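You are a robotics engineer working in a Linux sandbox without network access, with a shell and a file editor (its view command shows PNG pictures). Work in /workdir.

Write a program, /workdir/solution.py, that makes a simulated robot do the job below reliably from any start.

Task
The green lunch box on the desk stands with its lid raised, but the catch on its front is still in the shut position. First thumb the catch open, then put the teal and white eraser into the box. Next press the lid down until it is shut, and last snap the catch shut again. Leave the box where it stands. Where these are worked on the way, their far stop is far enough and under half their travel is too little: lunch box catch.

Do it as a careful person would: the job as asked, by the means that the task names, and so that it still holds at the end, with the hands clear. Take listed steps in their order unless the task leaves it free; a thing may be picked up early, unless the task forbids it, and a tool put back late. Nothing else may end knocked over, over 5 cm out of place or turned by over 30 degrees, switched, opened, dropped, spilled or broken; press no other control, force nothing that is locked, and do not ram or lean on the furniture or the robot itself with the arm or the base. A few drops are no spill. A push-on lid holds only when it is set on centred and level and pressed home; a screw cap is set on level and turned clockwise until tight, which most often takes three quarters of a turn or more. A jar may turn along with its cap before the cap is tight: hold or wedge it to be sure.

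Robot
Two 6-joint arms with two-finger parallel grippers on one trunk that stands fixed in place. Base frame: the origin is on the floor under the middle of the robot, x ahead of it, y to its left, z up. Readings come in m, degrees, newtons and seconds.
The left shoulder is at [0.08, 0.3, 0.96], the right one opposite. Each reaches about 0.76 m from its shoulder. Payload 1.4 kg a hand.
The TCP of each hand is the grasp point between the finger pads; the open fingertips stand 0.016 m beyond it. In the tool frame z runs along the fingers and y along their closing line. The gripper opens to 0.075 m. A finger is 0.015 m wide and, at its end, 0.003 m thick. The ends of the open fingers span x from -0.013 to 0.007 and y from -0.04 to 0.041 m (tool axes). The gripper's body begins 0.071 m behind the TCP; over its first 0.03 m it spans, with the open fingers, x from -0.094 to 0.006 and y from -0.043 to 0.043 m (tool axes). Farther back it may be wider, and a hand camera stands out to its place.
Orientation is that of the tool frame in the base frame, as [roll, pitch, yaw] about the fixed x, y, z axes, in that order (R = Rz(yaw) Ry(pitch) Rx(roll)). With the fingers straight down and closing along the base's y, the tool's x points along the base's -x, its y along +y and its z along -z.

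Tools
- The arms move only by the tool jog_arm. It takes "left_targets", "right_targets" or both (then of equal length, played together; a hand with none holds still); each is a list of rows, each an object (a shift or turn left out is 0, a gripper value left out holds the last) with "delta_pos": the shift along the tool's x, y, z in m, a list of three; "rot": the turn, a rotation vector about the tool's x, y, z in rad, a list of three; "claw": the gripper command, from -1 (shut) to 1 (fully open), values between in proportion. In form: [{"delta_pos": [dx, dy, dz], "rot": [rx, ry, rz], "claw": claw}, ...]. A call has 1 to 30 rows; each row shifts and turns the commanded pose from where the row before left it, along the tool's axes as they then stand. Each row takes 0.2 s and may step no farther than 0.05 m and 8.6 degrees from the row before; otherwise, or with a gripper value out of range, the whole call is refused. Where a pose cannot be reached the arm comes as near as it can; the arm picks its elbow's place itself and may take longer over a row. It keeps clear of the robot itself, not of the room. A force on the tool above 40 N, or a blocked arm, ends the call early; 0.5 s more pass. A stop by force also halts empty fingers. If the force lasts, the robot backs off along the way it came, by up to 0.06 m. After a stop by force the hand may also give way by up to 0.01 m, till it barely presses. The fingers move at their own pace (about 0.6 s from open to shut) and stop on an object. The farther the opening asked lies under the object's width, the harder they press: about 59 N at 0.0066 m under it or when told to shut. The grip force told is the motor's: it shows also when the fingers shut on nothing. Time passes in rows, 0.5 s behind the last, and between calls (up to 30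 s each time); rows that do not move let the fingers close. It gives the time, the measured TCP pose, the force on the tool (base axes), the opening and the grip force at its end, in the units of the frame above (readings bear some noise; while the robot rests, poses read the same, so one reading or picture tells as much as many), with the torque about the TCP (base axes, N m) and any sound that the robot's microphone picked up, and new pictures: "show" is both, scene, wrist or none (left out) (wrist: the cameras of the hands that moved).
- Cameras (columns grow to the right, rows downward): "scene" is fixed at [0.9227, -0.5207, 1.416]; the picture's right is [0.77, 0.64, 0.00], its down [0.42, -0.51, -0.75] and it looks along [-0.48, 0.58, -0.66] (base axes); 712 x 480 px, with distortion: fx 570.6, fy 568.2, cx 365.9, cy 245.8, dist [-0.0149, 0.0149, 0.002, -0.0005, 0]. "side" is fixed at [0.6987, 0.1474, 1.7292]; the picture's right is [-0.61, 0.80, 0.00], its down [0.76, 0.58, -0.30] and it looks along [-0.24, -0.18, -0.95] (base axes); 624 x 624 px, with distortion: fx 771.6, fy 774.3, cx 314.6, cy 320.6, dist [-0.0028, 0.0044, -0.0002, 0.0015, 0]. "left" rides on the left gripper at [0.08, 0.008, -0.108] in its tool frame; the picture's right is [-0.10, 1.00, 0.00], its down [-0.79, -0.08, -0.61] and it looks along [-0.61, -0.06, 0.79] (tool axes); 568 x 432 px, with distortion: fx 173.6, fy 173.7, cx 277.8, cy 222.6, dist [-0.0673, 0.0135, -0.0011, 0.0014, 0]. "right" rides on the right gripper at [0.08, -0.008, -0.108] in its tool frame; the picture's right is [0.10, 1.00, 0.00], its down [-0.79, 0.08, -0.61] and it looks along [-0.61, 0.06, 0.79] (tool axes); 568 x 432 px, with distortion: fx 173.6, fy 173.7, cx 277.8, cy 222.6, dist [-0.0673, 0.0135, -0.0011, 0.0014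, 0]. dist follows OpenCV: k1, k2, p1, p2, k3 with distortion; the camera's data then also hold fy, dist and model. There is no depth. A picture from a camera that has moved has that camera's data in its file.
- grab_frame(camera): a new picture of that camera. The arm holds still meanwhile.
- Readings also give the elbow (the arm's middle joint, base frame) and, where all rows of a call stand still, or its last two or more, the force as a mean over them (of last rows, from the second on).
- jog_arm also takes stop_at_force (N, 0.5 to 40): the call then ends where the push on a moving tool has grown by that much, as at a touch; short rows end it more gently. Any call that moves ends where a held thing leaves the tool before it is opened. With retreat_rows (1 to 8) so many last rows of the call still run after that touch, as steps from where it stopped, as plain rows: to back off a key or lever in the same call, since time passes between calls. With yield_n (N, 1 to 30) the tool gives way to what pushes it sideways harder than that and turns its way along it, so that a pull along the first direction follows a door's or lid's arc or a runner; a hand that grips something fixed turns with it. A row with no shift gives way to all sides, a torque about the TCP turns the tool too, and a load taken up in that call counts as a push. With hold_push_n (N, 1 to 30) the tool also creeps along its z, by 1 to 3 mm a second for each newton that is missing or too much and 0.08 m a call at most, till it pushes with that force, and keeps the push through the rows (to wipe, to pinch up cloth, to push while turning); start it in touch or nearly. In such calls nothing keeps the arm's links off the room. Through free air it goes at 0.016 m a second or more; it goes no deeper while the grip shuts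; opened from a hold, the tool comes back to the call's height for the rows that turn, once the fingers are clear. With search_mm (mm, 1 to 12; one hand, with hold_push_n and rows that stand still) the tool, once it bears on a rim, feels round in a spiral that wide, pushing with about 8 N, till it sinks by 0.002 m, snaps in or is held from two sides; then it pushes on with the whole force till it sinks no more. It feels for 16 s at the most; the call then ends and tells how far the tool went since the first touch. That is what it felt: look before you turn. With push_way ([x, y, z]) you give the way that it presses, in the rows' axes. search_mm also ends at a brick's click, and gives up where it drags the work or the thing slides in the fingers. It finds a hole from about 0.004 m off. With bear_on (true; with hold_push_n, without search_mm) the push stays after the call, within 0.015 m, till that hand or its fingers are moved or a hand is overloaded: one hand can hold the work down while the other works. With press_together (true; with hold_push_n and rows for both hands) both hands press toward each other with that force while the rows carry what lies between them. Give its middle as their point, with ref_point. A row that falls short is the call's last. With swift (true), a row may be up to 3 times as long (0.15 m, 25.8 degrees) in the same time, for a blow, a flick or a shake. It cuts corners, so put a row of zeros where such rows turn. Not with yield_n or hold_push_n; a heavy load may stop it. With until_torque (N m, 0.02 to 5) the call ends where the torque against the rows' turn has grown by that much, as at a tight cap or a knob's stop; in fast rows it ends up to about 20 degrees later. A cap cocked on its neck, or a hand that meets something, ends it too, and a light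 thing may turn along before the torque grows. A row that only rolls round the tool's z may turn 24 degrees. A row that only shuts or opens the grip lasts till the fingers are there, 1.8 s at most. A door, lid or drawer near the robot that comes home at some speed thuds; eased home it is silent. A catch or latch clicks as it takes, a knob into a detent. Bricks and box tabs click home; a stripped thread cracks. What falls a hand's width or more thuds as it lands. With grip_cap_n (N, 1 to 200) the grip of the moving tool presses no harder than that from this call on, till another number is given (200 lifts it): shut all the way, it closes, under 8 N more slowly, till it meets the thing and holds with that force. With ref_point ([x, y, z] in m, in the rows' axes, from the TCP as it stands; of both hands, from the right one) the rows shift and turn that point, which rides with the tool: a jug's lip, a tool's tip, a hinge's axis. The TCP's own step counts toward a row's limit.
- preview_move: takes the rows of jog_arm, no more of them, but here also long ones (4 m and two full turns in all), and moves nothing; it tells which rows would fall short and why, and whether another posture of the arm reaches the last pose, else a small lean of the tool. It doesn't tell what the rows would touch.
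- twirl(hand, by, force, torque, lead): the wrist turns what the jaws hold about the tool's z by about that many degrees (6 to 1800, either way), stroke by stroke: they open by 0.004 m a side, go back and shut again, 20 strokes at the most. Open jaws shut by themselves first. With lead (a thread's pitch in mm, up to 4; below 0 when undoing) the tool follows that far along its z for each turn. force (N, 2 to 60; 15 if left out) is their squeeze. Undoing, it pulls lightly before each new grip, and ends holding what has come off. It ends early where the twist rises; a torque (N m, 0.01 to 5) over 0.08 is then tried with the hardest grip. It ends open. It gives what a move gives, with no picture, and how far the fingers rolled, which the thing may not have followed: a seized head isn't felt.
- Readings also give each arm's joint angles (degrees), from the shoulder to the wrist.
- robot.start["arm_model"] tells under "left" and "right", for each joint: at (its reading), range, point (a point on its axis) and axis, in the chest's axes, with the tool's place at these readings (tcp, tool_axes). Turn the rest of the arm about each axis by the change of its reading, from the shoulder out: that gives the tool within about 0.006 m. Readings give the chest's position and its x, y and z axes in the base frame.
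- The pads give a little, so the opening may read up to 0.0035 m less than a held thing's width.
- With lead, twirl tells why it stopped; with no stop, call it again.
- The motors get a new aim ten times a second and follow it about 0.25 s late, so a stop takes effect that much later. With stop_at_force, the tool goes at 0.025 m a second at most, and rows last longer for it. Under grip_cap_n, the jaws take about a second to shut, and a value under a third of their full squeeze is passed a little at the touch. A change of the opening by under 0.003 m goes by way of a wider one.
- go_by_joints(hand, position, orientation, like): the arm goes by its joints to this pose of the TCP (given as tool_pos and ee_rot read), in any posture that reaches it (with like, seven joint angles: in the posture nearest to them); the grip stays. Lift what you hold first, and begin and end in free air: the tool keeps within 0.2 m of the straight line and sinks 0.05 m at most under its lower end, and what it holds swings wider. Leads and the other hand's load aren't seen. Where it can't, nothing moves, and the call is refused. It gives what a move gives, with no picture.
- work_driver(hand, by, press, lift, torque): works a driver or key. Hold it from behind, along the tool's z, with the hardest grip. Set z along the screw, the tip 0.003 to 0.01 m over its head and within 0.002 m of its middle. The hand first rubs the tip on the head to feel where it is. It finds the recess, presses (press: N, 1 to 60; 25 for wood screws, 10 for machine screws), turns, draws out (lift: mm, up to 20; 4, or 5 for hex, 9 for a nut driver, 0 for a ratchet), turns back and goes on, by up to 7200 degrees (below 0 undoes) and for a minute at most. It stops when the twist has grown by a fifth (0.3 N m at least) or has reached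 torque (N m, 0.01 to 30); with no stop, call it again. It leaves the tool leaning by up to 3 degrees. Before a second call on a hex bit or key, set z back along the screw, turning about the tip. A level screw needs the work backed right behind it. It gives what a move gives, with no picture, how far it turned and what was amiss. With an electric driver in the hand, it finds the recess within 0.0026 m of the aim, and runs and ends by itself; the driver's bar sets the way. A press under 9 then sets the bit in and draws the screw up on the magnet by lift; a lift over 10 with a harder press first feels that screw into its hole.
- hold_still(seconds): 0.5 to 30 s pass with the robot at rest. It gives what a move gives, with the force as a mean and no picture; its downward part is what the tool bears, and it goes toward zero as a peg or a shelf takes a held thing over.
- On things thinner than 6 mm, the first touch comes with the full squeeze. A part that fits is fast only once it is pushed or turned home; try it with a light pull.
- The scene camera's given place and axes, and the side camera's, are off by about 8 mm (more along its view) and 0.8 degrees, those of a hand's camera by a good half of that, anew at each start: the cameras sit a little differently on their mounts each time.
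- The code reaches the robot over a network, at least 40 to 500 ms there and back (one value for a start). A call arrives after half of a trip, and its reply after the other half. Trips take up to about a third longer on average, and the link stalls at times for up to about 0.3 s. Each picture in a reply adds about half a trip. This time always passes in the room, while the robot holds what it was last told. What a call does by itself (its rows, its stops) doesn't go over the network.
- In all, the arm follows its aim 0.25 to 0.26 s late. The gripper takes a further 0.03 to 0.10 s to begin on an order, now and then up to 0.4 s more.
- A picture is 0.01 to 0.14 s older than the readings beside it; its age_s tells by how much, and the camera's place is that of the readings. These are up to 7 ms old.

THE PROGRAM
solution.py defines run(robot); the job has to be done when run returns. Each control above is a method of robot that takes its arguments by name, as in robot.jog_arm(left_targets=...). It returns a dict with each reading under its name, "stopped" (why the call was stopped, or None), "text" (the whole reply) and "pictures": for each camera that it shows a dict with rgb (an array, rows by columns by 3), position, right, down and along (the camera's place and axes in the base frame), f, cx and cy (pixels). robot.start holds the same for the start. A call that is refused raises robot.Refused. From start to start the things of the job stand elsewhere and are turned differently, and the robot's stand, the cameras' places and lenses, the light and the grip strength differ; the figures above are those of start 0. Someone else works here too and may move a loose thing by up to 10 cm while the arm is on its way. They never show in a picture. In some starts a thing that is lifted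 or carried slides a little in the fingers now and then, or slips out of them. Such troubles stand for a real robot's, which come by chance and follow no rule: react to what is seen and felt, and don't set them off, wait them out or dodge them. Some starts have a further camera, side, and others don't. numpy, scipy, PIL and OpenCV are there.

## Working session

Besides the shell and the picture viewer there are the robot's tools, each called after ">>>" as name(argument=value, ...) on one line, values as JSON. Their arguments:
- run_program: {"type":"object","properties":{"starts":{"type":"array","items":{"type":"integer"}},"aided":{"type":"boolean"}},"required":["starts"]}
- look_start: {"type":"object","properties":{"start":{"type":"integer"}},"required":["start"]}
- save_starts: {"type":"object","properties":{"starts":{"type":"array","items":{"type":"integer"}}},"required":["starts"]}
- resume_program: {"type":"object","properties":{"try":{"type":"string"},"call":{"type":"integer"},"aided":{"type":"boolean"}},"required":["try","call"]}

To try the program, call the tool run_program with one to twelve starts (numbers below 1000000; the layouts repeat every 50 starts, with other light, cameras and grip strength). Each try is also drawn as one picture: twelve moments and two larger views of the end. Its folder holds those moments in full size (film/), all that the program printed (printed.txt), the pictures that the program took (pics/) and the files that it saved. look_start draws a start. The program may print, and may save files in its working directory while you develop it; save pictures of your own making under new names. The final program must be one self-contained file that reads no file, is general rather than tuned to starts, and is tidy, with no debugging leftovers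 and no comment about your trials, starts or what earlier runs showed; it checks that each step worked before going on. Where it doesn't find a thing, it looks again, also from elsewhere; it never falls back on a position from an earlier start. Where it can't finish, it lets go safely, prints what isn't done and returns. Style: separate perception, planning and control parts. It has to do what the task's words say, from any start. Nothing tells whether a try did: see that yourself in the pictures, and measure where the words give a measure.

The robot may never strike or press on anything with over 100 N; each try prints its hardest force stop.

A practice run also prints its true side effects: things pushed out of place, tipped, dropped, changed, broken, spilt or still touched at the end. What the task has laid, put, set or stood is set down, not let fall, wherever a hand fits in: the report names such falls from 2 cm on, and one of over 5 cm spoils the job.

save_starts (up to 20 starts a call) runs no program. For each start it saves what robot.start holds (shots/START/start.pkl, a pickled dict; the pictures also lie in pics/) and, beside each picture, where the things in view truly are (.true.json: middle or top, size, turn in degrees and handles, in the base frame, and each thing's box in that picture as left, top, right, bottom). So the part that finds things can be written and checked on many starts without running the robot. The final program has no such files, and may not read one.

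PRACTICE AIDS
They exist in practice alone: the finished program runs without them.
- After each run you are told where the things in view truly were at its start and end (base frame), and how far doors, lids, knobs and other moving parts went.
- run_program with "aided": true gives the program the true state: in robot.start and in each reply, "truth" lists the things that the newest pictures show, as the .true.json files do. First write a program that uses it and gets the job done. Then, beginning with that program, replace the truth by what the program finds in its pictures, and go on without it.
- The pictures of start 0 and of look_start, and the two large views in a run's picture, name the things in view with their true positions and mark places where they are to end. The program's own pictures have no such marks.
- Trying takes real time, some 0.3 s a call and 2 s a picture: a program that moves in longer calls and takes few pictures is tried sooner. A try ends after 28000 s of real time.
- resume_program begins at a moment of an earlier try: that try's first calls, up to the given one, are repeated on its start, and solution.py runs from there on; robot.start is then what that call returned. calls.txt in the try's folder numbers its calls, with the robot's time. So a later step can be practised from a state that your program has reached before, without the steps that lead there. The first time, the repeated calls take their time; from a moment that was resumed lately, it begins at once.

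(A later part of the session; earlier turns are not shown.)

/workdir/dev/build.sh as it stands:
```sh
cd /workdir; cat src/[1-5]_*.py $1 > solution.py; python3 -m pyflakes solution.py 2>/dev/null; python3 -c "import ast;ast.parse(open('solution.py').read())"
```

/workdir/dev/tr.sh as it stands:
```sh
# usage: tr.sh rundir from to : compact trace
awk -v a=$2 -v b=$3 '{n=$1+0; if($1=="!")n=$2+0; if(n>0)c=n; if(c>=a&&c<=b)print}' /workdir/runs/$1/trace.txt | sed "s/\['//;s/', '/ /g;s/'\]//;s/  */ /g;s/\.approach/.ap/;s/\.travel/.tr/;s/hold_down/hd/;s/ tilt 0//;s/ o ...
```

```bash
cd /workdir; sh dev/build.sh; r=$(ls -d runs/036*|cut -d/ -f2); sh dev/tr.sh $r 0 80 | cut -c1-170
```

```text
 6 BOX[0] True le9/39 ri10 [36 13 -2] [-6 11 -2] 418,-96,8 L0.5 C79 | 412,-92,8 L-0.0 C80.0
 8 BOX[1] True le9/39 ri10 [1 0 0] [0 0 0] 417,-96,8 L0.7 C79 | 412,-92,8 L-0.0 C80.0
PAIR left 1.2 (-15,60,77 a-39 t20 r0) right 10.3 (-85,0,50 a10 t20 r90)
10 262s l sl.press_lid.hd.ap (-37,64,144 a-40 t20 r-2) F [ 1 0 -1]
 12 BOX[2] True le10 [ 5 -2 1] 416,-95,8 L1.1 C79 | 412,-92,8 L-0.0 C80.0
13 266s l sl.press_lid.hd.ap (-23,66,132 a-39 t20 r-1) F [ 1 0 -3]
14 268s l sl.press_lid.hd (-14,60,92 a-39 t20 r-0) F [ 1 -1 -3]
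 15 BOX[3] True le9 [-2 -1 0] 417,-94,8 L1.0 C79 | 412,-92,8 L-0.0 C80.0
16 271s l sl.press_lid.hd (-15,60,78 a-39 t20 r0) F [ 1 -1 -3]
17 272s l sl.press_lid.hd (-16,60,76 a-39 t20 r0) F [ 0 0 -12]
 18 BOX[4] True le9 [ 1 -1 1] 416,-94,8 L0.8 C79 | 412,-92,8 L-0.0 C80.0
20 278s r sc.ap (-133,-1,45 a10 t20 r90) F [ 3 3 -9]
 22 BOX[5] True ri10 [-2 0 4] 417,-94,8 L0.3 C79 | 412,-92,8 L-0.0 C80.0
23 282s r sc.ap (-120,-1,33 a10 t20 r89) F [ 1 2 -3]
 24 BOX[6] True ri9 [0 1 0] 417,-95,8 L0.2 C79 | 412,-92,8 L-0.0 C80.0
25 285s r sc.reach_under_catch (-116,-0,10 a10 t20 r90) F [ 0 1 -2]
26 286s r sc.reach_under_catch (-109,-1,11 a11 t20 r90) F [ 1 1 -5]
27 287s r sc.reach_under_catch (-104,-2,6 a9 t19 r89) F [0 0 1]
28 288s r sc.reach_under_catch (-111,1,9 a10 t20 r90) F [1 0 0]
29 290s r sc.reach_under_catch (-116,-1,4 a10 t20 r90) F [ 0 0 -1]
30 291s r sc.reach_under_catch (-115,-0,7 a10 t20 r90) F [-1 -1 3]
31 292s r sc.reach_under_catch (-108,0,7 a10 t20 r90) F [ 0 1 -1]
32 294s r sc.reach_under_catch (-105,-1,5 a10 t19 r89) F [0 0 1]
33 295s r sc.reach_under_catch (-114,0,4 a10 t20 r90) F [0 0 0]
34 296s r sc.reach_under_catch (-110,-0,2 a10 t20 r90) F [0 0 1]
35 297s r sc.reach_under_catch (-104,-0,2 a11 t19 r90) F [0 0 0]
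>>> Could not yet snap the catch shut: the fingers do not get under the catch.
36 298s r withdraw.back_off (-104,-0,2 a11 t19 r91) F [0 0 0]
37 300s r withdraw.back_off (-136,2,15 a11 t20 r91) F [ 0 0 -1]
38 302s l withdraw.back_off (-15,59,80 a-39 t20 r-0) F [ 0 0 -1]
39 305s l withdraw.back_off (-37,77,154 a-40 t20 r-0) F [0 0 2]
40 310s r withdraw.park (-122,-252,155 a-3 t10 r0) F [0 0 0]
42 316s l withdraw.park (-26,462,156 a-14 t10 r-1) F [0 0 0]
 45 BOX[7] True le9/40 ri10 [ 6 1 -1] [ 2 2 -4] 417,-96,8 L0.6 C77 | 412,-92,8 L-0.0 C79.9
PAIR left 4.5 (-42,75,77 a-85 t50 r-90) right 7.5 (-85,0,50 a0 t20 r-90)
46 340s l sc.press_lid.hd.ap (-55,94,137 a-85 t50 r-90) F [ 0 -1 0]
 48 BOX[8] True le9 [ 2 -1 -2] 416,-95,8 L0.8 C77 | 412,-92,8 L-0.0 C79.9
49 345s l sc.press_lid.hd.ap (-45,93,124 a-85 t50 r-91) F [0 1 2]
50 346s l sc.press_lid.hd (-44,75,91 a-85 t50 r-90) F [ 0 -1 -1]
 51 BOX[9] True le9 [ 0 -1 0] 416,-95,8 L0.7 C77 | 412,-92,8 L-0.0 C79.9
52 349s l sc.press_lid.hd (-43,75,75 a-85 t50 r-91) F [0 0 0]
53 351s l sc.press_lid.hd (-43,78,72 a-85 t49 r-90) F [ 0 0 -11]
 54 BOX[10] True le9 [-1 -5 3] 417,-91,8 L0.0 C77 | 412,-92,8 L-0.0 C79.9
55 355s r sc.ap (-133,1,47 a1 t20 r-89) F [ 2 -1 -3]
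 57 BOX[11] True ri9 [2 2 3] 417,-91,8 L1.2 C77 | 412,-92,8 L-0.0 C80.0
58 359s r sc.ap (-121,-1,32 a-0 t20 r-90) F [ 1 0 -3]
 59 BOX[12] True ri9 [-1 1 0] 417,-92,8 L0.9 C77 | 412,-92,8 L-0.0 C80.0
60 361s r sc.reach_under_catch (-115,-1,9 a-1 t19 r-91) F [ 1 0 -2]
61 362s r sc.reach_under_catch (-105,3,13 a1 t21 r-89) F [ 0 0 -2]
62 364s r sc.reach_under_catch (-102,-2,10 a-0 t20 r-90) F [ 0 0 -2]
63 367s r sc (-99,-2,39 a-1 t19 r-91) F [0 0 1]
 ! 64 {'heard': 'click'}
64 369s r sc (-86,-0,49 a-0 t19 r-90) F [0 0 1]
65 370s r sc (-87,-0,49 a-1 t19 r-90) F [0 0 0]
66 371s r sc (-112,0,52 a1 t20 r-90) F [-1 0 3]
 68 BOX[13] True le10 ri9 [0 0 0] [ 1 -1 -1] 417,-92,8 L0.7 C0 | 412,-92,8 L-0.0 C0.0
69 377s r sc.park (-120,-259,155 a-8 t10 r-4) F [0 1 3]
71 381s l sc.let_up (-46,71,80 a-86 t51 r-90) F [0 1 0]
72 384s l sc.let_up (-44,94,125 a-85 t50 r-90) F [0 1 1]
73 388s l sc.let_up.park (-22,459,157 a-15 t10 r-2) F [0 1 2]
 76 BOX[14] True le9/36 ri10/58 [-1 5 -1] [ 0 5 -1] 417,-95,8 L0.5 C0 | 412,-92,8 L-0.0 C0.0
>>> Done: the eraser is in the lunch box, and lid and catch are shut.
```

```bash
cd /workdir; ls; ls dev src; wc -l src/*; cat dev/build.sh
```

```text
dev
pics
runs
shots
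solution.py
src
start0
dev:
build.sh
crop.py
crop2.py
data.py
dbg.py
dbgf.py
e1.py
e2.py
e3.py
e4.py
e5.py
e6.py
ed.py
er.pkl
er0.res
er1.res
es0.res
es1.res
fault.py
fm.py
fm2.py
force.py
g.pkl
jl.py
kin.py
lib0.py
lib1.py
m1.png
mk.sh
mk0.txt
mk1.txt
mock.py
mont.py
only1.py
only3.py
ov.py
scan.py
solution_v1.py
solution_v2.py
solution_v3.py
summ.py
t1.py
t10.py
t2.py
t3.py
t4.py
t5.py
t6.py
t7.py
t8.py
t9.py
tr.sh
u1.py
u10.py
u11.py
u12.py
u13.py
u14.py
u15.py
u16.py
u17.py
u18.py
u19.py
u2.py
u20.py
u21.py
u22.py
u23.py
u24.py
u25.py
u26.py
u3.py
u4.py
u5.py
u6.py
u7.py
u8.py
u9.py
v1.py
v2.py
v3.py
v4.py
v5.py
v6.py
v7.py
v8.py
v9.py
vis0.py
w0.py
w1.py
w10.py
w11.py
w12.py
w2.py
w3.py
w4.py
w5.py
w6.py
w7.py
w8.py
w9.py
x1.py
x2.py
x2b.py
x3.py
x4.py
x4b.py
x5.py

src:
1_models.py
2_perception.py
3_planning.py
4_control.py
5_task.py
  275 src/1_models.py
  563 src/2_perception.py
  448 src/3_planning.py
  184 src/4_control.py
  409 src/5_task.py
 1879 total
cd /workdir; cat src/[1-5]_*.py $1 > solution.py; python3 -m pyflakes solution.py 2>/dev/null; python3 -c "import ast;ast.parse(open('solution.py').read())"
```

```bash
cd /workdir; cat src/5_task.py
```

```text
# --------------------------------------------------------------------------------------
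# The job
# --------------------------------------------------------------------------------------

class Job:
    """The four steps, each of which is checked and begun again if it did not work."""

    PIN_FORCE, LID_FORCE, GRIP_FORCE = 8, 12, 25
    ATTEMPTS = 6

    def __init__(self, robot):
        self.rig = Rig(robot)
        self.world, self.arms = self.rig.world, self.rig.arms
        self.planner = Planner(self.world)
        self.steps = [("open the catch", self.open_catch),
                      ("put the eraser into the box", self.stow_eraser),
                      ("press the lid shut", self.shut_lid),
                      ("snap the catch shut", self.shut_catch)]
        self.attempt = 0
        self.grasp = self.hold = self.closing = None

    def do(self):
        self.rig.calibrate()
        self.find_box()
        while self.steps:
            name, step = self.steps[0]
            for self.attempt in range(self.ATTEMPTS):
                try:
                    if self.attempt:
                        self.withdraw()
                        self.find_box()
                    step()
                    break
                except Retry as trouble:
                    print(f"Could not yet {name}: {trouble}.")
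            else:
                raise GiveUp("every attempt failed")
            self.steps.pop(0)
            self.planner.tried.clear()

    def abandon(self):
        """Put a held eraser back where it was taken, and take the hands away."""
        self.withdraw()
        if self.carrier:
            arm, eraser = self.carrier, self.world.eraser()
            self.travel(arm, eraser @ self.grasp["above"])
            self.set_down(arm, self.grasp, eraser)
            self.park(arm)

    # Looking

    def all_views(self):
        return [self.rig.view(name) for name in self.rig.cameras + list(SIDES)]

    def find_box(self):
        """Search for the box, if need be with the hands looking from higher up."""
        for posts in ((), (0.24, 25), (0.32, 12)):
            if posts:
                for arm in self.arms.values():
                    arm.fly([self.planner.rest(arm.side, *posts)])
            if self.world.find_box(self.all_views()):
                return
        raise GiveUp("the lunch box is not to be seen")

    def look(self, *arms, fixed=False, catch=False):
        """Check the box through the arms' cameras, and through the fixed ones if asked."""
        views = [self.rig.view(name)
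                 for name in [arm.side for arm in arms] + fixed * self.rig.cameras]
        if not self.world.track_box(views, catch):
            raise Retry("the box is not where it was")
        return views

    def find_eraser(self):
        """Search for the eraser, if need be with a hand going round the box."""
        world = self.world
        if world.find_eraser(self.look(*self.arms.values(), fixed=True)):
            return
        for place in self.planner.SEARCH_PLACES:
            plan = self.planner.lookout(world.box().out(place))
            if plan:
                arm = self.take_turn(plan.side)
                arm.set_opening(FULL_OPENING)
                self.travel(arm, plan["look"])
                if world.find_eraser(self.look(arm, fixed=True)):
                    return
        raise GiveUp("the eraser is not to be seen")

    def spot_eraser(self, arm, place):
        """Look for the eraser through a hand's camera, at a place first; tells if it is seen."""
        view = self.rig.view(arm.side)
        self.world.track_box([view])
        return self.world.track_eraser(view, place) or self.world.find_eraser([view])

    # Getting about

    @property
    def carrier(self):
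        """The arm that has the eraser between its fingers, or None."""
        if self.grasp and self.arms[self.grasp.side].opening > 0.006:
            return self.arms[self.grasp.side]
        return None

    def state_of(self, arm):
        if arm is self.carrier:
            return Stop(opening=arm.opening, load=self.grasp.grip.load())
        return Stop(opening=max(arm.opening, (arm.claw + 1) / 2 * FULL_OPENING))

    def box_axis(self, index):
        return self.world.box().R[:, index]

    def other_arm_spheres(self, arm):
        other = self.arms[other_side(arm.side)]
        return self.planner.arm_spheres(other.side, other.q, self.state_of(other))

    def route_to(self, arm, q):
        return self.planner.route(arm.side, arm.q, q, self.state_of(arm),
                                  self.other_arm_spheres(arm))

    def travel(self, arm, pose):
        arm.fly(self.route_to(arm, self.world.joints_for(arm.side, pose)))

    def park(self, arm):
        rest = self.planner.rest(arm.side)
        if np.abs(rest - arm.q).max() > 5:
            arm.fly(self.route_to(arm, rest))

    def take_turn(self, side):
        """Park the other arm, and give the one that is to work alone."""
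        self.park(self.arms[other_side(side)])
        return self.arms[side]

    def approach(self, plan, name):
        """Take an arm to a stop that lies clear of the box, and put it right by sight."""
        arm, stop = self.arms[plan.side], plan.stops[name]
        self.planner.tried.append(plan)
        if arm is not self.carrier and abs(arm.opening - stop.opening) > 0.003:
            arm.grip(stop.opening)
        standoff = self.planner.standoff(arm.side, stop, self.other_arm_spheres(arm))
        arm.fly(self.route_to(arm, standoff))
        self.look(arm, fixed=True)
        arm.settle(self.world.box() @ stop.pose, 0.003)
        return arm

    def back_off(self, arm):
        """Take a hand away from the box or the desk, if it is close to either."""
        state, other = self.state_of(arm), self.other_arm_spheres(arm)
        low = arm.tip[2] < self.world.desk + 0.05
        if low or self.planner.clearance(arm.side, arm.q, state) < 0.015:
            self.world.box_touched()
            with contextlib.suppress(Retry):
                arm.ease()
            arm.move([self.planner.way_out(arm.side, arm.q, state, other)])

    def withdraw(self):
        """Take both hands off the things and to their rests, a pressing one last.

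        A hand that the other hinders is left until that one has made room.
        """
        pressing, self.hold = self.hold and self.hold.side, None
        for arm in sorted(self.arms.values(), key=lambda arm: arm.side == pressing):
            with contextlib.suppress(Retry):
                self.back_off(arm)
        for arm in sorted(self.arms.values(), key=lambda arm: arm.tip[0]):
            self.park(arm)
            arm.reseat()

    def hold_down(self, plan, force):
        """Pin the box to the desk with one hand's fingers."""
        arm = self.approach(plan, "above")
        arm.settle(self.world.box() @ plan["near"], 0.003)
        self.look(arm)
        press, self.hold = self.world.box() @ plan["press"], plan
        arm.move([press], Arm.GENTLE)
        arm.press(press, -force * UP)
        self.world.box_touched()

    def let_up(self):
        plan, self.hold = self.hold, None
        arm = self.arms[plan.side]
        arm.ease()
        arm.move([arm.tool.shifted(0.015 * UP), self.world.box() @ plan["above"]])
        self.world.box_touched()
        self.park(arm)

    # The catch

    def open_catch(self):
        """Pin the box with one hand, and thumb the catch over to its stop with the other."""
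        world, far_enough = self.world, 0.7 * CATCH_TRAVEL
        if self.attempt and world.catch > far_enough:
            return
        hold, work = self.planner.best_pair(self.planner.open_box_holds,
                                            self.planner.catch_openings)
        self.hold_down(hold, self.PIN_FORCE)
        arm = self.approach(work, "above")
        arm.settle(world.box() @ work["behind"].shifted(0.012 * UP), 0.003)
        self.look(arm)
        box = world.box()
        arm.settle(box @ work["behind"], step=Arm.GENTLE)
        hook = box @ work["hook"]
        pull = unit(hook.R[:, 0] - 0.5 * self.box_axis(0))
        arm.move([hook], Arm.GENTLE)
        for force in (2.5, 3.5, 4.5, 6.0, 7.5, 9.0):
            arm.press(hook, force * pull, Arm.GENTLE)
            drawn = (hook.out(TIP) - arm.tip) @ self.box_axis(0)
            on_rim = box.into(arm.tip)[2] < RIM + 0.0045
            if drawn > (0.006 if on_rim else 0.012):
                break
        else:
            raise Retry("the catch does not give")
        arm.move([box @ work["over"], box @ work["flat"]], Arm.GENTLE)
        arm.press(box @ work["flat"], -1.5 * UP, Arm.GENTLE)
        arm.move([box @ work["over"], box @ work["above"]])
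        world.box_touched()
        self.look(arm, fixed=True, catch=True)
        self.park(arm)
        self.let_up()
        if world.catch < far_enough:
            raise Retry(f"the catch stands at only {world.catch:.0f} degrees")

    def reach_under_catch(self, arm, work):
        """Slide the fingertips under the open catch without meeting its lip."""
        box = self.world.box()
        for dip in (0.0, 0.004, 0.007):
            low, under = (box @ work[name].shifted(-dip * UP) for name in ("low", "under"))
            arm.settle(low, 0.003, Arm.GENTLE)
            arm.learn(arm.move([low.toward(under, 0.4)], Arm.GENTLE))
            arm.move([under], Arm.GENTLE)
            short, _, high = box.into(arm.tip) - work["under"].out(TIP)
            if short > -0.005 and high < 0.008:
                return
        raise Retry("the fingers do not get under the catch")

    def shut_catch(self):
        """Raise the catch and push it home while the other hand keeps the lid pressed."""
        world = self.world
        if not self.hold:
            self.press_lid()
        work = self.closing
        arm = self.approach(work, "before")
        self.look(arm)
        self.reach_under_catch(arm, work)
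        self.rig.sounds = ""
        box = world.box()
        home = box @ work["home"]
        arm.learn(arm.move([box @ work["rising"], box @ work["upright"]], 0.004))
        arm.move([home], 0.004)
        for force in (2.0, 3.5, 5.0):
            beyond, _, high = (arm.tip - home.out(TIP)) @ box.R
            if "click" in self.rig.sounds or beyond > 0.005 or high < -0.01:
                break
            arm.press(home, force * self.box_axis(0), Arm.GENTLE)
        arm.ease()
        arm.move([home.shifted(-0.03 * self.box_axis(0))])
        world.box_touched()
        self.look(*self.arms.values(), fixed=True, catch=True)
        self.park(arm)
        self.let_up()
        if world.catch > (20 if "click" in self.rig.sounds else 6):
            raise Retry(f"the catch still stands at {world.catch:.0f} degrees")
        self.look(*self.arms.values(), fixed=True)
        self.check_lid()

    # The eraser

    def stow_eraser(self):
        """Carry the eraser into the box, by way of the desk if the grasp has to change."""
        world, put_in_box = self.world, functools.cache(self.planner.put_in_box)
        if not self.carrier:
            self.grasp = None
            self.find_eraser()
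        for _ in range(3):
            if not self.carrier:
                if world.in_box(world.eraser().p):
                    self.withdraw()
                    return
                self.pick(put_in_box)
            grip = self.grasp.grip
            plan = put_in_box(grip) or self.planner.put_on_desk(grip, put_in_box)
            if not plan:
                raise Retry("the hand cannot take the eraser to the box")
            arm = self.approach(plan, "above")
            self.set_down(arm, plan, world.box())
            world.box_touched()
            if not self.spot_eraser(arm, world.box().out(plan["down"].out(TIP))):
                raise Retry("the eraser is not where it was put")
        raise Retry("the eraser is not in the box")

    def pick(self, put_in_box):
        """Take the eraser from where it is last seen, and lift it."""
        for _ in range(4):
            grasp = self.planner.grasp(put_in_box)
            self.planner.tried.append(grasp)
            arm = self.take_turn(grasp.side)
            if self.close_in(arm, grasp):
                break
        else:
            raise Retry("the eraser keeps showing elsewhere")
        down = self.world.eraser() @ grasp["down"]
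        self.lower(arm, down, 0.006)
        arm.grip(0.0, self.GRIP_FORCE)
        width = ERASER_LENGTH if grasp.grip.lengthwise else ERASER_WIDTH
        if not 0.008 < arm.opening < width + 0.006:
            arm.grip(grasp.stops["down"].opening)
            raise Retry("the fingers did not get the eraser squarely")
        self.grasp = grasp
        arm.settle(down.shifted(self.planner.CARRY_HEIGHT * UP), 0.005)
        self.check_hold()

    def close_in(self, arm, grasp):
        """Bring the open hand just over the eraser; tells if the grasp still suits it."""
        world, planned = self.world, self.world.eraser()

        def suits(leeway):
            before = world.eraser()
            if not self.spot_eraser(arm, before.p):
                raise Retry("the eraser is not where it was")
            return (before.gap(world.eraser())[0] < leeway and planned.gap(world.eraser())[1] < 15
                    and self.planner.rate(grasp, world.eraser()))

        arm.set_opening(grasp.stops["above"].opening)
        self.travel(arm, (planned @ grasp["above"]).shifted(0.015 * UP))
        if not suits(0.035):
            return False
        arm.settle((world.eraser() @ grasp["down"]).shifted(0.03 * UP), 0.003)
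        return suits(0.015)

    def lower(self, arm, pose, beyond):
        """Take the fingertips down until they, or what they hold, rest at a pose."""
        arm.settle(pose.shifted(0.02 * UP), 0.002)
        arm.move([pose.shifted(-beyond * UP)], Arm.GENTLE)

    def set_down(self, arm, plan, frame):
        """Lower the held eraser until it rests, and only then let go."""
        self.lower(arm, frame @ plan["down"], 0.002)
        self.check_hold()
        arm.grip(plan.stops["down"].opening)
        self.grasp = None
        arm.settle(frame @ plan["above"], 0.005)

    def check_hold(self):
        if not self.carrier:
            raise Retry("the eraser has slipped out")

    # The lid

    def shut_lid(self):
        """Let the lid down, press it home and keep it pressed for the catch."""
        self.look(*self.arms.values(), fixed=True)
        if self.world.lid > 12:
            self.lower_lid()
        self.press_lid()

    def lower_lid(self):
        """Tip the lid forward with one finger and let it down on the other."""
        world, bite = self.world, 0.004 + 0.002 * self.attempt
        ways = itertools.chain(*(self.planner.lid_closings(side, bite) for side in SIDES))
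        plan = next(iter(self.planner.best(ways, world.box())), None)
        if not plan:
            raise Retry("the lid is out of reach")

        def poses(kind):
            return [world.box() @ plan[name] for name in plan.stops if name.startswith(kind)]

        arm = self.approach(plan, "before")
        arm.settle(world.box() @ plan["around"], 0.002)
        self.look(arm)
        arm.move(poses("tip"), Arm.GENTLE)
        world.box_touched()
        self.look(arm, fixed=True)
        if world.lid > 66:
            raise Retry("the lid did not come forward")
        arm.set_opening(FULL_OPENING)
        arm.move(poses("lower")[:-1], 0.007)
        self.look(arm, fixed=True)
        arm.move(poses("lower")[-1:], Arm.GENTLE)
        out = world.box() @ plan["out"]
        arm.move([out], 0.003)
        arm.move([out.shifted(0.04 * UP - 0.03 * self.box_axis(0))])
        self.look(arm, fixed=True)
        self.park(arm)
        if world.lid > 12:
            raise Retry(f"the lid still stands at {world.lid:.0f} degrees")

    def press_lid(self):
        """Press the lid home and keep it so, in a way that leaves room to shut the catch."""
        hold, self.closing = self.planner.best_pair(self.planner.lid_holds,
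                                                    self.planner.catch_closings)
        self.hold_down(hold, self.LID_FORCE)
        self.look(self.arms[hold.side], fixed=True)
        self.check_lid()

    def check_lid(self):
        if self.world.lid > 3.5:
            raise Retry(f"the lid still stands at {self.world.lid:.0f} degrees")


def run(robot):
    job = Job(robot)
    try:
        job.do()
    except (Retry, GiveUp, robot.Refused) as reason:
        print(f"Not done: {', '.join(name for name, _ in job.steps)} ({reason}).")
        for _ in range(3):
            with contextlib.suppress(Retry, GiveUp, robot.Refused):
                job.abandon()
                break
    else:
        print("Done: the eraser is in the lunch box, and lid and catch are shut.")
```

```bash
cd /workdir; cat src/3_planning.py
```

```text
# --------------------------------------------------------------------------------------
# Planning
# --------------------------------------------------------------------------------------

def wall_distance(points, low, high, inset):
    """Distance to the thin, round-cornered wall of the box or the lid."""
    corner = np.abs(points[:, :2]) - (0.044, 0.080)
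    outward = (np.linalg.norm(np.maximum(corner, 0), axis=1)
               + np.minimum(corner.max(1), 0) - 0.025)
    share = np.clip((points[:, 2] - low) / (high - low), 0, 1)
    across = np.abs(outward + inset[0] + share * (inset[1] - inset[0])) - 0.0015
    beyond = np.maximum(low - points[:, 2], points[:, 2] - high)
    return np.hypot(np.maximum(across, 0), np.maximum(beyond, 0))


def block_distance(points, low, high):
    return np.linalg.norm(points - np.clip(points, low, high), axis=1)


def separation(first, second):
    """Least room between two sets of spheres."""
    return (cdist(first[:, :3], second[:, :3]) - first[:, 3:] - second[:, 3]).min()


def resting(point, R, opening=0.0):
    """The pose with axes R whose lower fingertip rests on a level face at a point."""
    height = 0.001 + 0.005 * abs(R[2, 0]) + (0.002 + opening / 2) * abs(R[2, 1])
    return Pose.putting(TIP, point + height * UP, R)


def outward_sign(side):
    return 1 if side == "left" else -1


def other_side(side):
    return SIDES[side == "left"]


class Stop:
    """A tool pose to be passed, with the state of the hand and the lid at that moment.

    The first `touching` metres of the fingers are meant to meet the box.
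    """

    def __init__(self, pose=None, opening=0.0, touching=0.0, lid=None, load=np.zeros((0, 4))):
        self.pose, self.opening, self.touching = pose, opening, touching
        self.lid, self.load = lid, load


class Plan:
    """Named stops of one arm in the frame of a thing, and what they cost."""

    def __init__(self, side, cost, grip=None, **stops):
        self.side, self.cost, self.grip, self.stops = side, cost, grip, stops
        self.joints = None

    def __getitem__(self, name):
        return self.stops[name].pose


class Grip(NamedTuple):
    """How a hand holds the eraser: its tilt when that lies level, and across which side."""

    side: str
    tilt: float
    lengthwise: bool

    def load(self):
        """Spheres of the eraser in the tool frame once the fingers have squared it."""
        level = aim(0, self.tilt)
        half = 0.022 * level[1 if self.lengthwise else 0]
        middle = TIP + 0.002 * level[2]
        return np.c_[np.linspace(middle - half, middle + half, 5), np.full(5, 0.012)]

    def release_opening(self):
        return FULL_OPENING if self.lengthwise else ERASER_WIDTH + 0.016


class Planner:
    """Chooses postures and routes that the arms reach and that keep them clear."""

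    HOOK = millimetres(-70.5, 0, 59.4)
    LID_RIM = millimetres(-69.7, 0, 45.2)
    LID_BACK = millimetres((-75.3, 0, 52.2), (-66.8, 0, 68.2), (-59.1, 0, 73.8))
    SEARCH_PLACES = millimetres((0, 0, 0), (-30, 190, 0), (90, 200, 0), (-30, 330, 0),
                                (-140, 60, 0), (-140, -60, 0), (-30, -190, 0))
    TIPPING_GAP = 0.05
    CARRY_HEIGHT = 0.062
    LEAST_SPARE = np.array([6, 6, 22, 6, 15, 6])
    EASY_SPARE = np.array([20, 20, 50, 20, 35, 20])

    def __init__(self, world):
        self.world, self.tried = world, []

    def arm_spheres(self, side, q, stop):
        hand = np.vstack(finger_spheres(stop.opening) + [HAND_BODY, stop.load])
        return np.vstack([placed(self.world.tool(side, q), hand)]
                         + self.world.chains[side].link_spheres(q))

    def beam_clearance(self, side, q):
        """Room to the zone round the robot's beam that it will not let a hand enter.

        The robot goes by its own readings there, so this room is surer and counts double.
        """
        hand = self.world.chains[side].forward(q).out(HAND_BODY[:, :3])
        return 2 * (block_distance(hand, *BEAM_ZONE).min() - 0.002)

    def clearance(self, side, q, stop, other=None):
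        """Least room between an arm and the desk, the box, the beam and the other arm."""
        world = self.world
        spheres, tool = self.arm_spheres(side, q, stop), world.tool(side, q)
        behind_tip = np.maximum(TIP[2] - tool.into(spheres[:, :3])[:, 2], 0)
        local, radii = world.box().into(spheres[:, :3]), spheres[:, 3]
        in_lid = lid_pose(world.lid if stop.lid is None else stop.lid).into(local)
        in_catch = catch_pose(world.catch).into(local)
        box = np.min([wall_distance(local, 0.0, RIM, (0.0085, 0.0015)),
                      wall_distance(in_lid, 0.045, LID_TOP, (0.0015, 0.005)),
                      block_distance(in_lid, (-0.062, -0.096, 0.071), (0.06, 0.096, LID_TOP)),
                      block_distance(in_lid, LID_PARTS[1][0], LID_PARTS[1][-1]),
                      block_distance(in_catch, CATCH_PARTS[0][0], CATCH_PARTS[0][-1]),
                      block_distance(in_catch, CATCH_PARTS[1][0], CATCH_PARTS[1][-1])], axis=0)
        room = min((box - radii)[behind_tip >= stop.touching].min(),
                   (local[:, 2] - radii)[behind_tip > 0.05].min(), self.beam_clearance(side, q))
        return room if other is None else min(room, separation(spheres, other) - 0.01)

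    def rate(self, plan, frame):
        """Solve a plan's stops; add to its cost for strain, tight places and earlier failure."""
        stops, plan.joints, spare = list(plan.stops.values()), [], np.inf
        for stop in stops:
            plan.joints.append(self.world.joints_for(plan.side, frame @ stop.pose))
            spare = np.minimum(spare, self.world.chains[plan.side].spare(plan.joints[-1]))
            if np.any(spare < self.LEAST_SPARE):
                return False
        checks = list(zip(plan.joints, stops))[::-1]
        for a, b, first, second in zip(plan.joints, plan.joints[1:], stops, stops[1:]):
            count = 1 + int(np.linalg.norm(second.pose.p - first.pose.p) / 0.022)
            stop = max(first, second, key=lambda stop: stop.touching)
            checks += [(a + (b - a) * k / count, stop) for k in range(1, count)]
        room = np.inf
        for q, stop in checks:
            room = min(room, self.clearance(plan.side, q, stop))
            if room < 0.002:
                return False
        plan.cost += np.sum((np.maximum(self.EASY_SPARE - spare, 0) / 15) ** 2)
        plan.cost += (max(0.016 - room, 0) / 0.006) ** 2
        plan.cost += sum(np.abs(plan.joints[-1] - other.joints[-1]).max() < 6
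                         for other in self.tried if other.side == plan.side)
        return True

    def best(self, plans, frame, count=1):
        """The cheapest feasible plans."""
        chosen = []
        for plan in sorted(plans, key=lambda plan: plan.cost):
            if len(chosen) >= count and plan.cost >= chosen[-1].cost:
                break
            if self.rate(plan, frame):
                chosen = sorted(chosen + [plan], key=lambda plan: plan.cost)[:count]
        return chosen

    def best_pair(self, holds, works):
        """The cheapest plans to hold and to work that keep out of each other's way."""
        box, working = self.world.box(), {}
        for side in SIDES:
            working[side] = [
                (plan, np.vstack([self.arm_spheres(side, q, Stop()) for q in plan.joints[::2]]))
                for plan in self.best(works(side), box, count=20)]
        least, chosen = np.inf, None
        for hold in sorted(itertools.chain(*map(holds, SIDES)), key=lambda plan: plan.cost):
            partners = working[other_side(hold.side)]
            if partners and hold.cost + partners[0][0].cost < least and self.rate(hold, box):
                spheres = self.arm_spheres(hold.side, hold.joints[-1], Stop())
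                for work, swept in partners:
                    if hold.cost + work.cost >= least:
                        break
                    room = separation(spheres, swept)
                    cost = hold.cost + work.cost + (max(0.035 - room, 0) / 0.01) ** 2
                    if room > 0.01 and cost < least:
                        least, chosen = cost, (hold, work)
        if chosen is None:
            raise Retry("the two hands cannot both reach the box")
        return chosen

    def bearing(self, side, point):
        """The heading, in the box frame, along which an arm reaches a point of that frame."""
        world = self.world
        return world.chains[side].azimuth(world.box().out(point)) - world.box_yaw

    def presses(self, side, places, height):
        """Ways to bear down with the shut fingertips on a level face of the box."""
        sign, on_lid = outward_sign(side), height > RIM
        for x, y in places:
            point = np.array([x, sign * y, height])
            bearing = self.bearing(side, point)
            for swing, tilt, roll in itertools.product((-15, 0, 15, 30), range(20, 71, 10),
                                                       (0, -45, 45, -90, 90)):
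                R = aim(bearing - sign * swing, tilt, roll)
                press, lid = resting(point, R), 0.0 if on_lid else None
                rise = (max(RIM - height, 0) + 0.03) * UP - 0.025 * R[:, 2]
                cost = (swing / 25) ** 2 + (tilt / 40) ** 2 + (roll / 120) ** 2 + (y / 0.08) ** 2
                yield Plan(side, cost, above=Stop(press.shifted(rise), lid=lid),
                           near=Stop(press.shifted(0.015 * UP), lid=lid),
                           press=Stop(press, touching=0.035 * on_lid, lid=lid))

    def rim_presses(self, side):
        """Ways to lay the shut fingers flat across the rim of the side wall."""
        sign, underside = outward_sign(side), millimetres(4, 0, -6)
        for x, swing, tilt, roll in itertools.product((-0.025, -0.01), (-30, -15, 0, 15),
                                                      (60, 66, 72, 76), (-90, 90)):
            point = np.array([x, sign * 0.1035, RIM + 0.005])
            R = aim(self.bearing(side, point) - sign * swing, tilt, roll)
            press = Pose.putting(underside, point, R)
            cost = 3 + (swing / 25) ** 2 + ((tilt - 70) / 10) ** 2 + (x / 0.03) ** 2
            yield Plan(side, cost, above=Stop(press.shifted(0.04 * UP)),
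                       near=Stop(press.shifted(0.02 * UP)), press=Stop(press, touching=0.06))

    def open_box_holds(self, side):
        places = itertools.product((-0.025, -0.01, 0.01), (0.025, 0.045, 0.065))
        return itertools.chain(self.presses(side, places, FLOOR), self.rim_presses(side))

    def lid_holds(self, side):
        places = [*itertools.product((-0.035, -0.015), (0.03, 0.06)), (-0.042, 0.075)]
        return self.presses(side, places, LID_TOP)

    def catch_openings(self, side):
        """Ways to hook the shut fingers behind the catch and lay it over.

        The fingers lean so that their pull also bears the box down on the desk.
        """
        plate = catch_pose(CATCH_TRAVEL).out(millimetres(-76, 0, 51))
        for heading, tilt in itertools.product(range(-40, 41, 10), range(35, 61, 5)):
            R = aim(heading, tilt)
            hook = Pose.putting(millimetres(6, 0, 2), self.HOOK, R)
            flat = Pose.putting(TIP, plate, R)
            cost = (heading / 18) ** 2 + ((tilt - 45) / 12) ** 2
            yield Plan(side, cost,
                       above=Stop(hook.shifted(millimetres(0, 0, 45))),
                       behind=Stop(hook.shifted(millimetres(7, 0, 4)), touching=0.04),
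                       hook=Stop(hook, touching=0.04),
                       over=Stop(flat.shifted(millimetres(0, 0, 16)), touching=0.06),
                       flat=Stop(flat, touching=0.06))

    def catch_closings(self, side):
        """Ways to wedge the shut fingers under the catch, raise it and push it home.

        Steep fingers need less room, but get less far under the lip and partly drag it up.
        """
        for heading, tilt, roll in itertools.product(range(-30, 31, 10), range(20, 61, 5),
                                                     (-90, 90)):
            R, steep = aim(heading, tilt, roll), max(50 - tilt, 0) / 30
            if abs(heading) <= tilt - 10:
                path = dict(before=(-130 + 10 * steep, 26 + 6 * steep), low=(-118 + 4 * steep, 11),
                            under=(-95 - 4 * steep, 11), rising=(-96, 30), upright=(-91, 43),
                            home=(-80 - 5 * steep, 50))
                yield Plan(side, (heading / 15) ** 2 + ((tilt - 52) / 12) ** 2, **{
                    name: Stop(Pose.putting(TIP, millimetres(x, 0, z), R), touching=0.05, lid=0.0)
                    for name, (x, z) in path.items()})

    def behind_lid(self, R, angle, corner, gap):
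        """The pose whose upper finger passes by a gap over a corner of the lid's front."""
        along, upper = R[:, 2], R[:, 1] * np.sign(R[2, 1])
        point = lid_pose(angle).out(self.LID_BACK[corner])
        return Pose.putting(TIP, point + 0.017 * along + (gap - self.TIPPING_GAP / 2) * upper, R)

    def under_lid(self, R, angle, depth):
        """The pose whose lower finger carries the lid's rim, so far behind its tip."""
        along, upper = R[:, 2], R[:, 1] * np.sign(R[2, 1])
        rim = lid_pose(angle).out(self.LID_RIM)
        return Pose.putting(TIP, rim + depth * along + FULL_OPENING / 2 * upper, R)

    def lid_closings(self, side, bite):
        """Ways to straddle the lid's edge, tip it forward and lower it on one finger."""
        start, gap = self.world.lid, self.TIPPING_GAP
        for heading, first, last, roll in itertools.product(
                range(-20, 21, 10), range(30, 81, 5), (50, 58, 66), (-90, 90)):
            def axes(angle):
                return aim(heading, np.interp(angle, (10, start), (last, first)), roll)

            R = axes(start)
            corner = np.argmax(lid_pose(start).out(self.LID_BACK) @ (R[:, 1] * np.sign(R[2, 1])))
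            around = self.behind_lid(R, start, corner, 0.012)
            stops = dict(before=Stop(around.shifted(-0.07 * R[:, 2]), gap),
                         around=Stop(around, gap))
            for angle in np.arange(start, 52, -7):
                pose = self.behind_lid(axes(angle), angle, corner, -bite)
                stops[f"tip {angle:.0f}"] = Stop(pose, gap, 0.085, angle)
            for angle, depth in ((32, 20), (22, 17), (12, 14), (6, 11)):
                pose = self.under_lid(axes(angle), angle, depth / 1000)
                stops[f"lower {angle}"] = Stop(pose, FULL_OPENING, 0.085, angle)
            stops["out"] = Stop(pose.shifted(millimetres(-25, 0, 5)), FULL_OPENING, 0.085, 0.0)
            cost = (heading / 10) ** 2 + ((first - 40) / 15) ** 2 + ((last - 56) / 12) ** 2
            yield Plan(side, cost, **stops)

    def grasps(self, eraser):
        """Ways to take the eraser across its width or its length, in its own frame."""
        yaw = np.degrees(np.arctan2(eraser.R[1, 0], eraser.R[0, 0]))
        for side, swing, tilt in itertools.product(SIDES, range(-70, 71, 5), range(0, 71, 5)):
            heading = self.world.chains[side].azimuth(eraser.p) - yaw + swing
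            skew = abs((heading + 90) % 180 - 90)
            lengthwise = skew > 45
            skew = 90 - skew if lengthwise else skew
            if skew <= (8 if lengthwise else 40):
                opening = FULL_OPENING if lengthwise else 0.045 + 0.0005 * skew
                past_middle = 0.004 * np.sin(np.radians(tilt)) * about_z(heading)[:, 0]
                pose = resting(past_middle, aim(heading, tilt))
                cost = ((skew / 12) ** 2 + (swing / 40) ** 2 + ((tilt - 20) / 25) ** 2
                        + 3 * lengthwise)
                yield Plan(side, cost, Grip(side, tilt, lengthwise),
                           above=Stop(pose.shifted(self.CARRY_HEIGHT * UP), opening),
                           down=Stop(pose, opening))

    def puts(self, grip, places, leans):
        """Ways to set the held eraser down at places of the box frame."""
        load, opening = grip.load(), grip.release_opening()
        for point, cost in places:
            bearing = self.bearing(grip.side, point)
            for swing, (pitch, roll) in itertools.product((-30, -15, 0, 15, 30), leans):
                R = aim(bearing + swing, grip.tilt + pitch, roll)
                pose = resting(point + 0.0004 * abs(pitch) * UP, R, opening)
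                awkward = (swing / 40) ** 2 + (pitch / 8) ** 2 + (roll / 12) ** 2
                yield Plan(grip.side, cost + awkward, grip,
                           above=Stop(pose.shifted(self.CARRY_HEIGHT * UP), opening, load=load),
                           down=Stop(pose, opening, load=load))

    def put_in_box(self, grip):
        """The best way to set the held eraser on the floor of the box, or None."""
        places = [(np.array([x, y, FLOOR]), (x / 0.04) ** 2 + (y / 0.1) ** 2)
                  for x in (-0.02, 0.0, 0.018) for y in (-0.04, -0.02, 0.0, 0.02, 0.04, 0.055)]
        leans = [(pitch, 0) for pitch in (-20, -10, 0, 5, 10, 20)]
        return next(iter(self.best(self.puts(grip, places, leans), self.world.box())), None)

    def transfer(self, eraser, put_in_box):
        """The cheapest grasp that has a put to follow, with their cost, or None."""
        least, chosen = np.inf, None
        for grasp in sorted(self.grasps(eraser), key=lambda plan: plan.cost):
            if grasp.cost < least and self.rate(grasp, eraser) and grasp.cost < least:
                put = put_in_box(grasp.grip)
                if put and grasp.cost + put.cost < least:
                    least, chosen = grasp.cost + put.cost, grasp
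        return chosen and (least, chosen)

    def put_on_desk(self, grip, put_in_box):
        """The best way to leave the eraser beside the box for a better grasp, or None."""
        box, options = self.world.box(), []
        places = [(box.into(box.p + (x, outward_sign(grip.side) * y, 0)), 0.0)
                  for x in (-0.025, 0.0) for y in (0.18, 0.22)]
        for put in self.best(self.puts(grip, places, [(0, 0)]), box, count=20):
            tool = box @ put["down"]
            yaw = np.degrees(np.arctan2(tool.R[1, 1], tool.R[0, 1])) + 90 * (not grip.lengthwise)
            lying = Pose([*tool.out(TIP)[:2], self.world.desk], about_z(yaw))
            onward = self.transfer(lying, put_in_box)
            if onward:
                put.cost += onward[0]
                options.append(put)
        return min(options, key=lambda put: put.cost, default=None)

    def grasp(self, put_in_box):
        """The best grasp of the eraser, if need be one for setting it down on the way."""
        eraser = self.world.eraser()
        direct = self.transfer(eraser, put_in_box)
        if direct:
            return direct[1]
        for grasp in self.best(self.grasps(eraser), eraser, count=4):
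            if self.put_on_desk(grasp.grip, put_in_box):
                return grasp
        raise Retry("the eraser is out of reach")

    def detours(self, side, start, goal):
        """Lists of poses that an arm may go by, the least roundabout first."""
        world = self.world
        first, last = world.tool(side, start), world.tool(side, goal)
        middle = Pose((first.p + last.p) / 2, world.tool(side, (start + goal) / 2).R)
        ways = np.array([UP, -world.box().R[:, 0], [0, outward_sign(side), 0]])
        amounts = itertools.product((0, 0.02, 0.045, 0.08, 0.14), (0, 0.05, 0.1),
                                    (0, 0.07, 0.16, 0.24))
        for shift in sorted(np.array(list(amounts)) @ ways, key=np.linalg.norm):
            ends = [first.shifted(shift), last.shifted(shift)]
            for detour in ([middle.shifted(shift)], ends[:1], ends[1:], ends):
                yield detour, np.linalg.norm(shift)

    def route(self, side, start, goal, stop, other):
        """Joint waypoints from start to goal that keep clear, by a detour if need be."""
        world, direct = self.world, [] if len(stop.load) else [([], 0.0)]
        wanted = min(0.013 if len(stop.load) else 0.025,
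                     *(self.clearance(side, q, stop, other) - 0.002 for q in (start, goal)))
        lowest = min(world.tool(side, q).p[2] for q in (start, goal)) - 0.01
        best_room, best_path = min(wanted - 0.005, 0.0), None
        for detour, size in itertools.chain(direct, self.detours(side, start, goal)):
            path = [start] + [world.joints_for(side, pose) for pose in detour] + [goal]
            if any(np.any(world.chains[side].spare(q) < self.LEAST_SPARE) for q in path[1:-1]):
                continue
            room = np.inf
            for q in np.vstack([np.linspace(a, b, 2 + int(np.abs(b - a).max() / 2.5))
                                for a, b in zip(path, path[1:])]):
                room = min(room, self.clearance(side, q, stop, other),
                           wanted + world.tool(side, q).p[2] - lowest)
                if room <= best_room:
                    break
            if room > best_room:
                best_room, best_path = room, path[1:]
            if best_path and best_room >= wanted - 2 * size * abs(wanted):
                break
        if best_path is None:
            raise Retry(f"the {side} arm finds no clear route")
        return best_path

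    def standoff(self, side, stop, other):
        """The joint angles a little short of a stop, where the arm's error does no harm."""
        box = self.world.box()
        options = [self.world.joints_for(side, box @ stop.pose.shifted(millimetres(x, 0, z)))
                   for x, z in ((-12, 12), (-6, 14), (0, 17))]
        return max(options, key=lambda q: min(self.clearance(side, q, stop, other), 0.02))

    def way_out(self, side, q, stop, other):
        """The end of a straight move that takes a hand away from whatever is near it."""
        world, tool = self.world, self.world.tool(side, q)
        back = -world.box().R[:, 0]

        def room(shift):
            path = [world.joints_for(side, tool.shifted(share * shift))
                    for share in np.linspace(0.15, 1, 7)]
            if world.chains[side].spare(path[-1]).min() < 3:
                return -np.inf
            rooms = [self.clearance(side, q, stop, other) for q in path]
            return min(rooms) + 0.2 * min(rooms[-1], 0.03)

        shifts = [0.065 * UP, 0.065 * UP + 0.02 * back, -0.08 * tool.R[:, 2],
                  0.04 * UP + 0.05 * back, 0.01 * UP + 0.06 * back, 0.01 * UP + 0.035 * back]
        return tool.shifted(max(shifts, key=room))

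    def rest(self, side, height=0.17, inward=5):
        """The joint angles at which an arm waits, clear of the work."""
        sign = outward_sign(side)
        pose = Pose([0.33, sign * 0.36, self.world.desk + height], aim(-sign * inward, 10))
        return self.world.joints_for(side, pose)

    def lookout(self, point):
        """A pose of either hand from which its camera sees a point of the desk, or None."""
        plans = []
        for side, swing, tilt, beyond, height in itertools.product(
                SIDES, (0, -25, 25), (10, 20, 30, 40), (0.0, -0.04, -0.08), (0.1, 0.15)):
            heading = self.world.chains[side].azimuth(point) + swing
            tip = point + height * UP + beyond * about_z(heading)[:, 0]
            cost = (swing / 25) ** 2 + (tilt / 25) ** 2 + (beyond / 0.06) ** 2 + 10 * height
            pose = Pose.putting(TIP, tip, aim(heading, tilt))
            plans.append(Plan(side, cost, look=Stop(pose, FULL_OPENING)))
        return next(iter(self.best(plans, Pose(np.zeros(3), np.eye(3)))), None)
```

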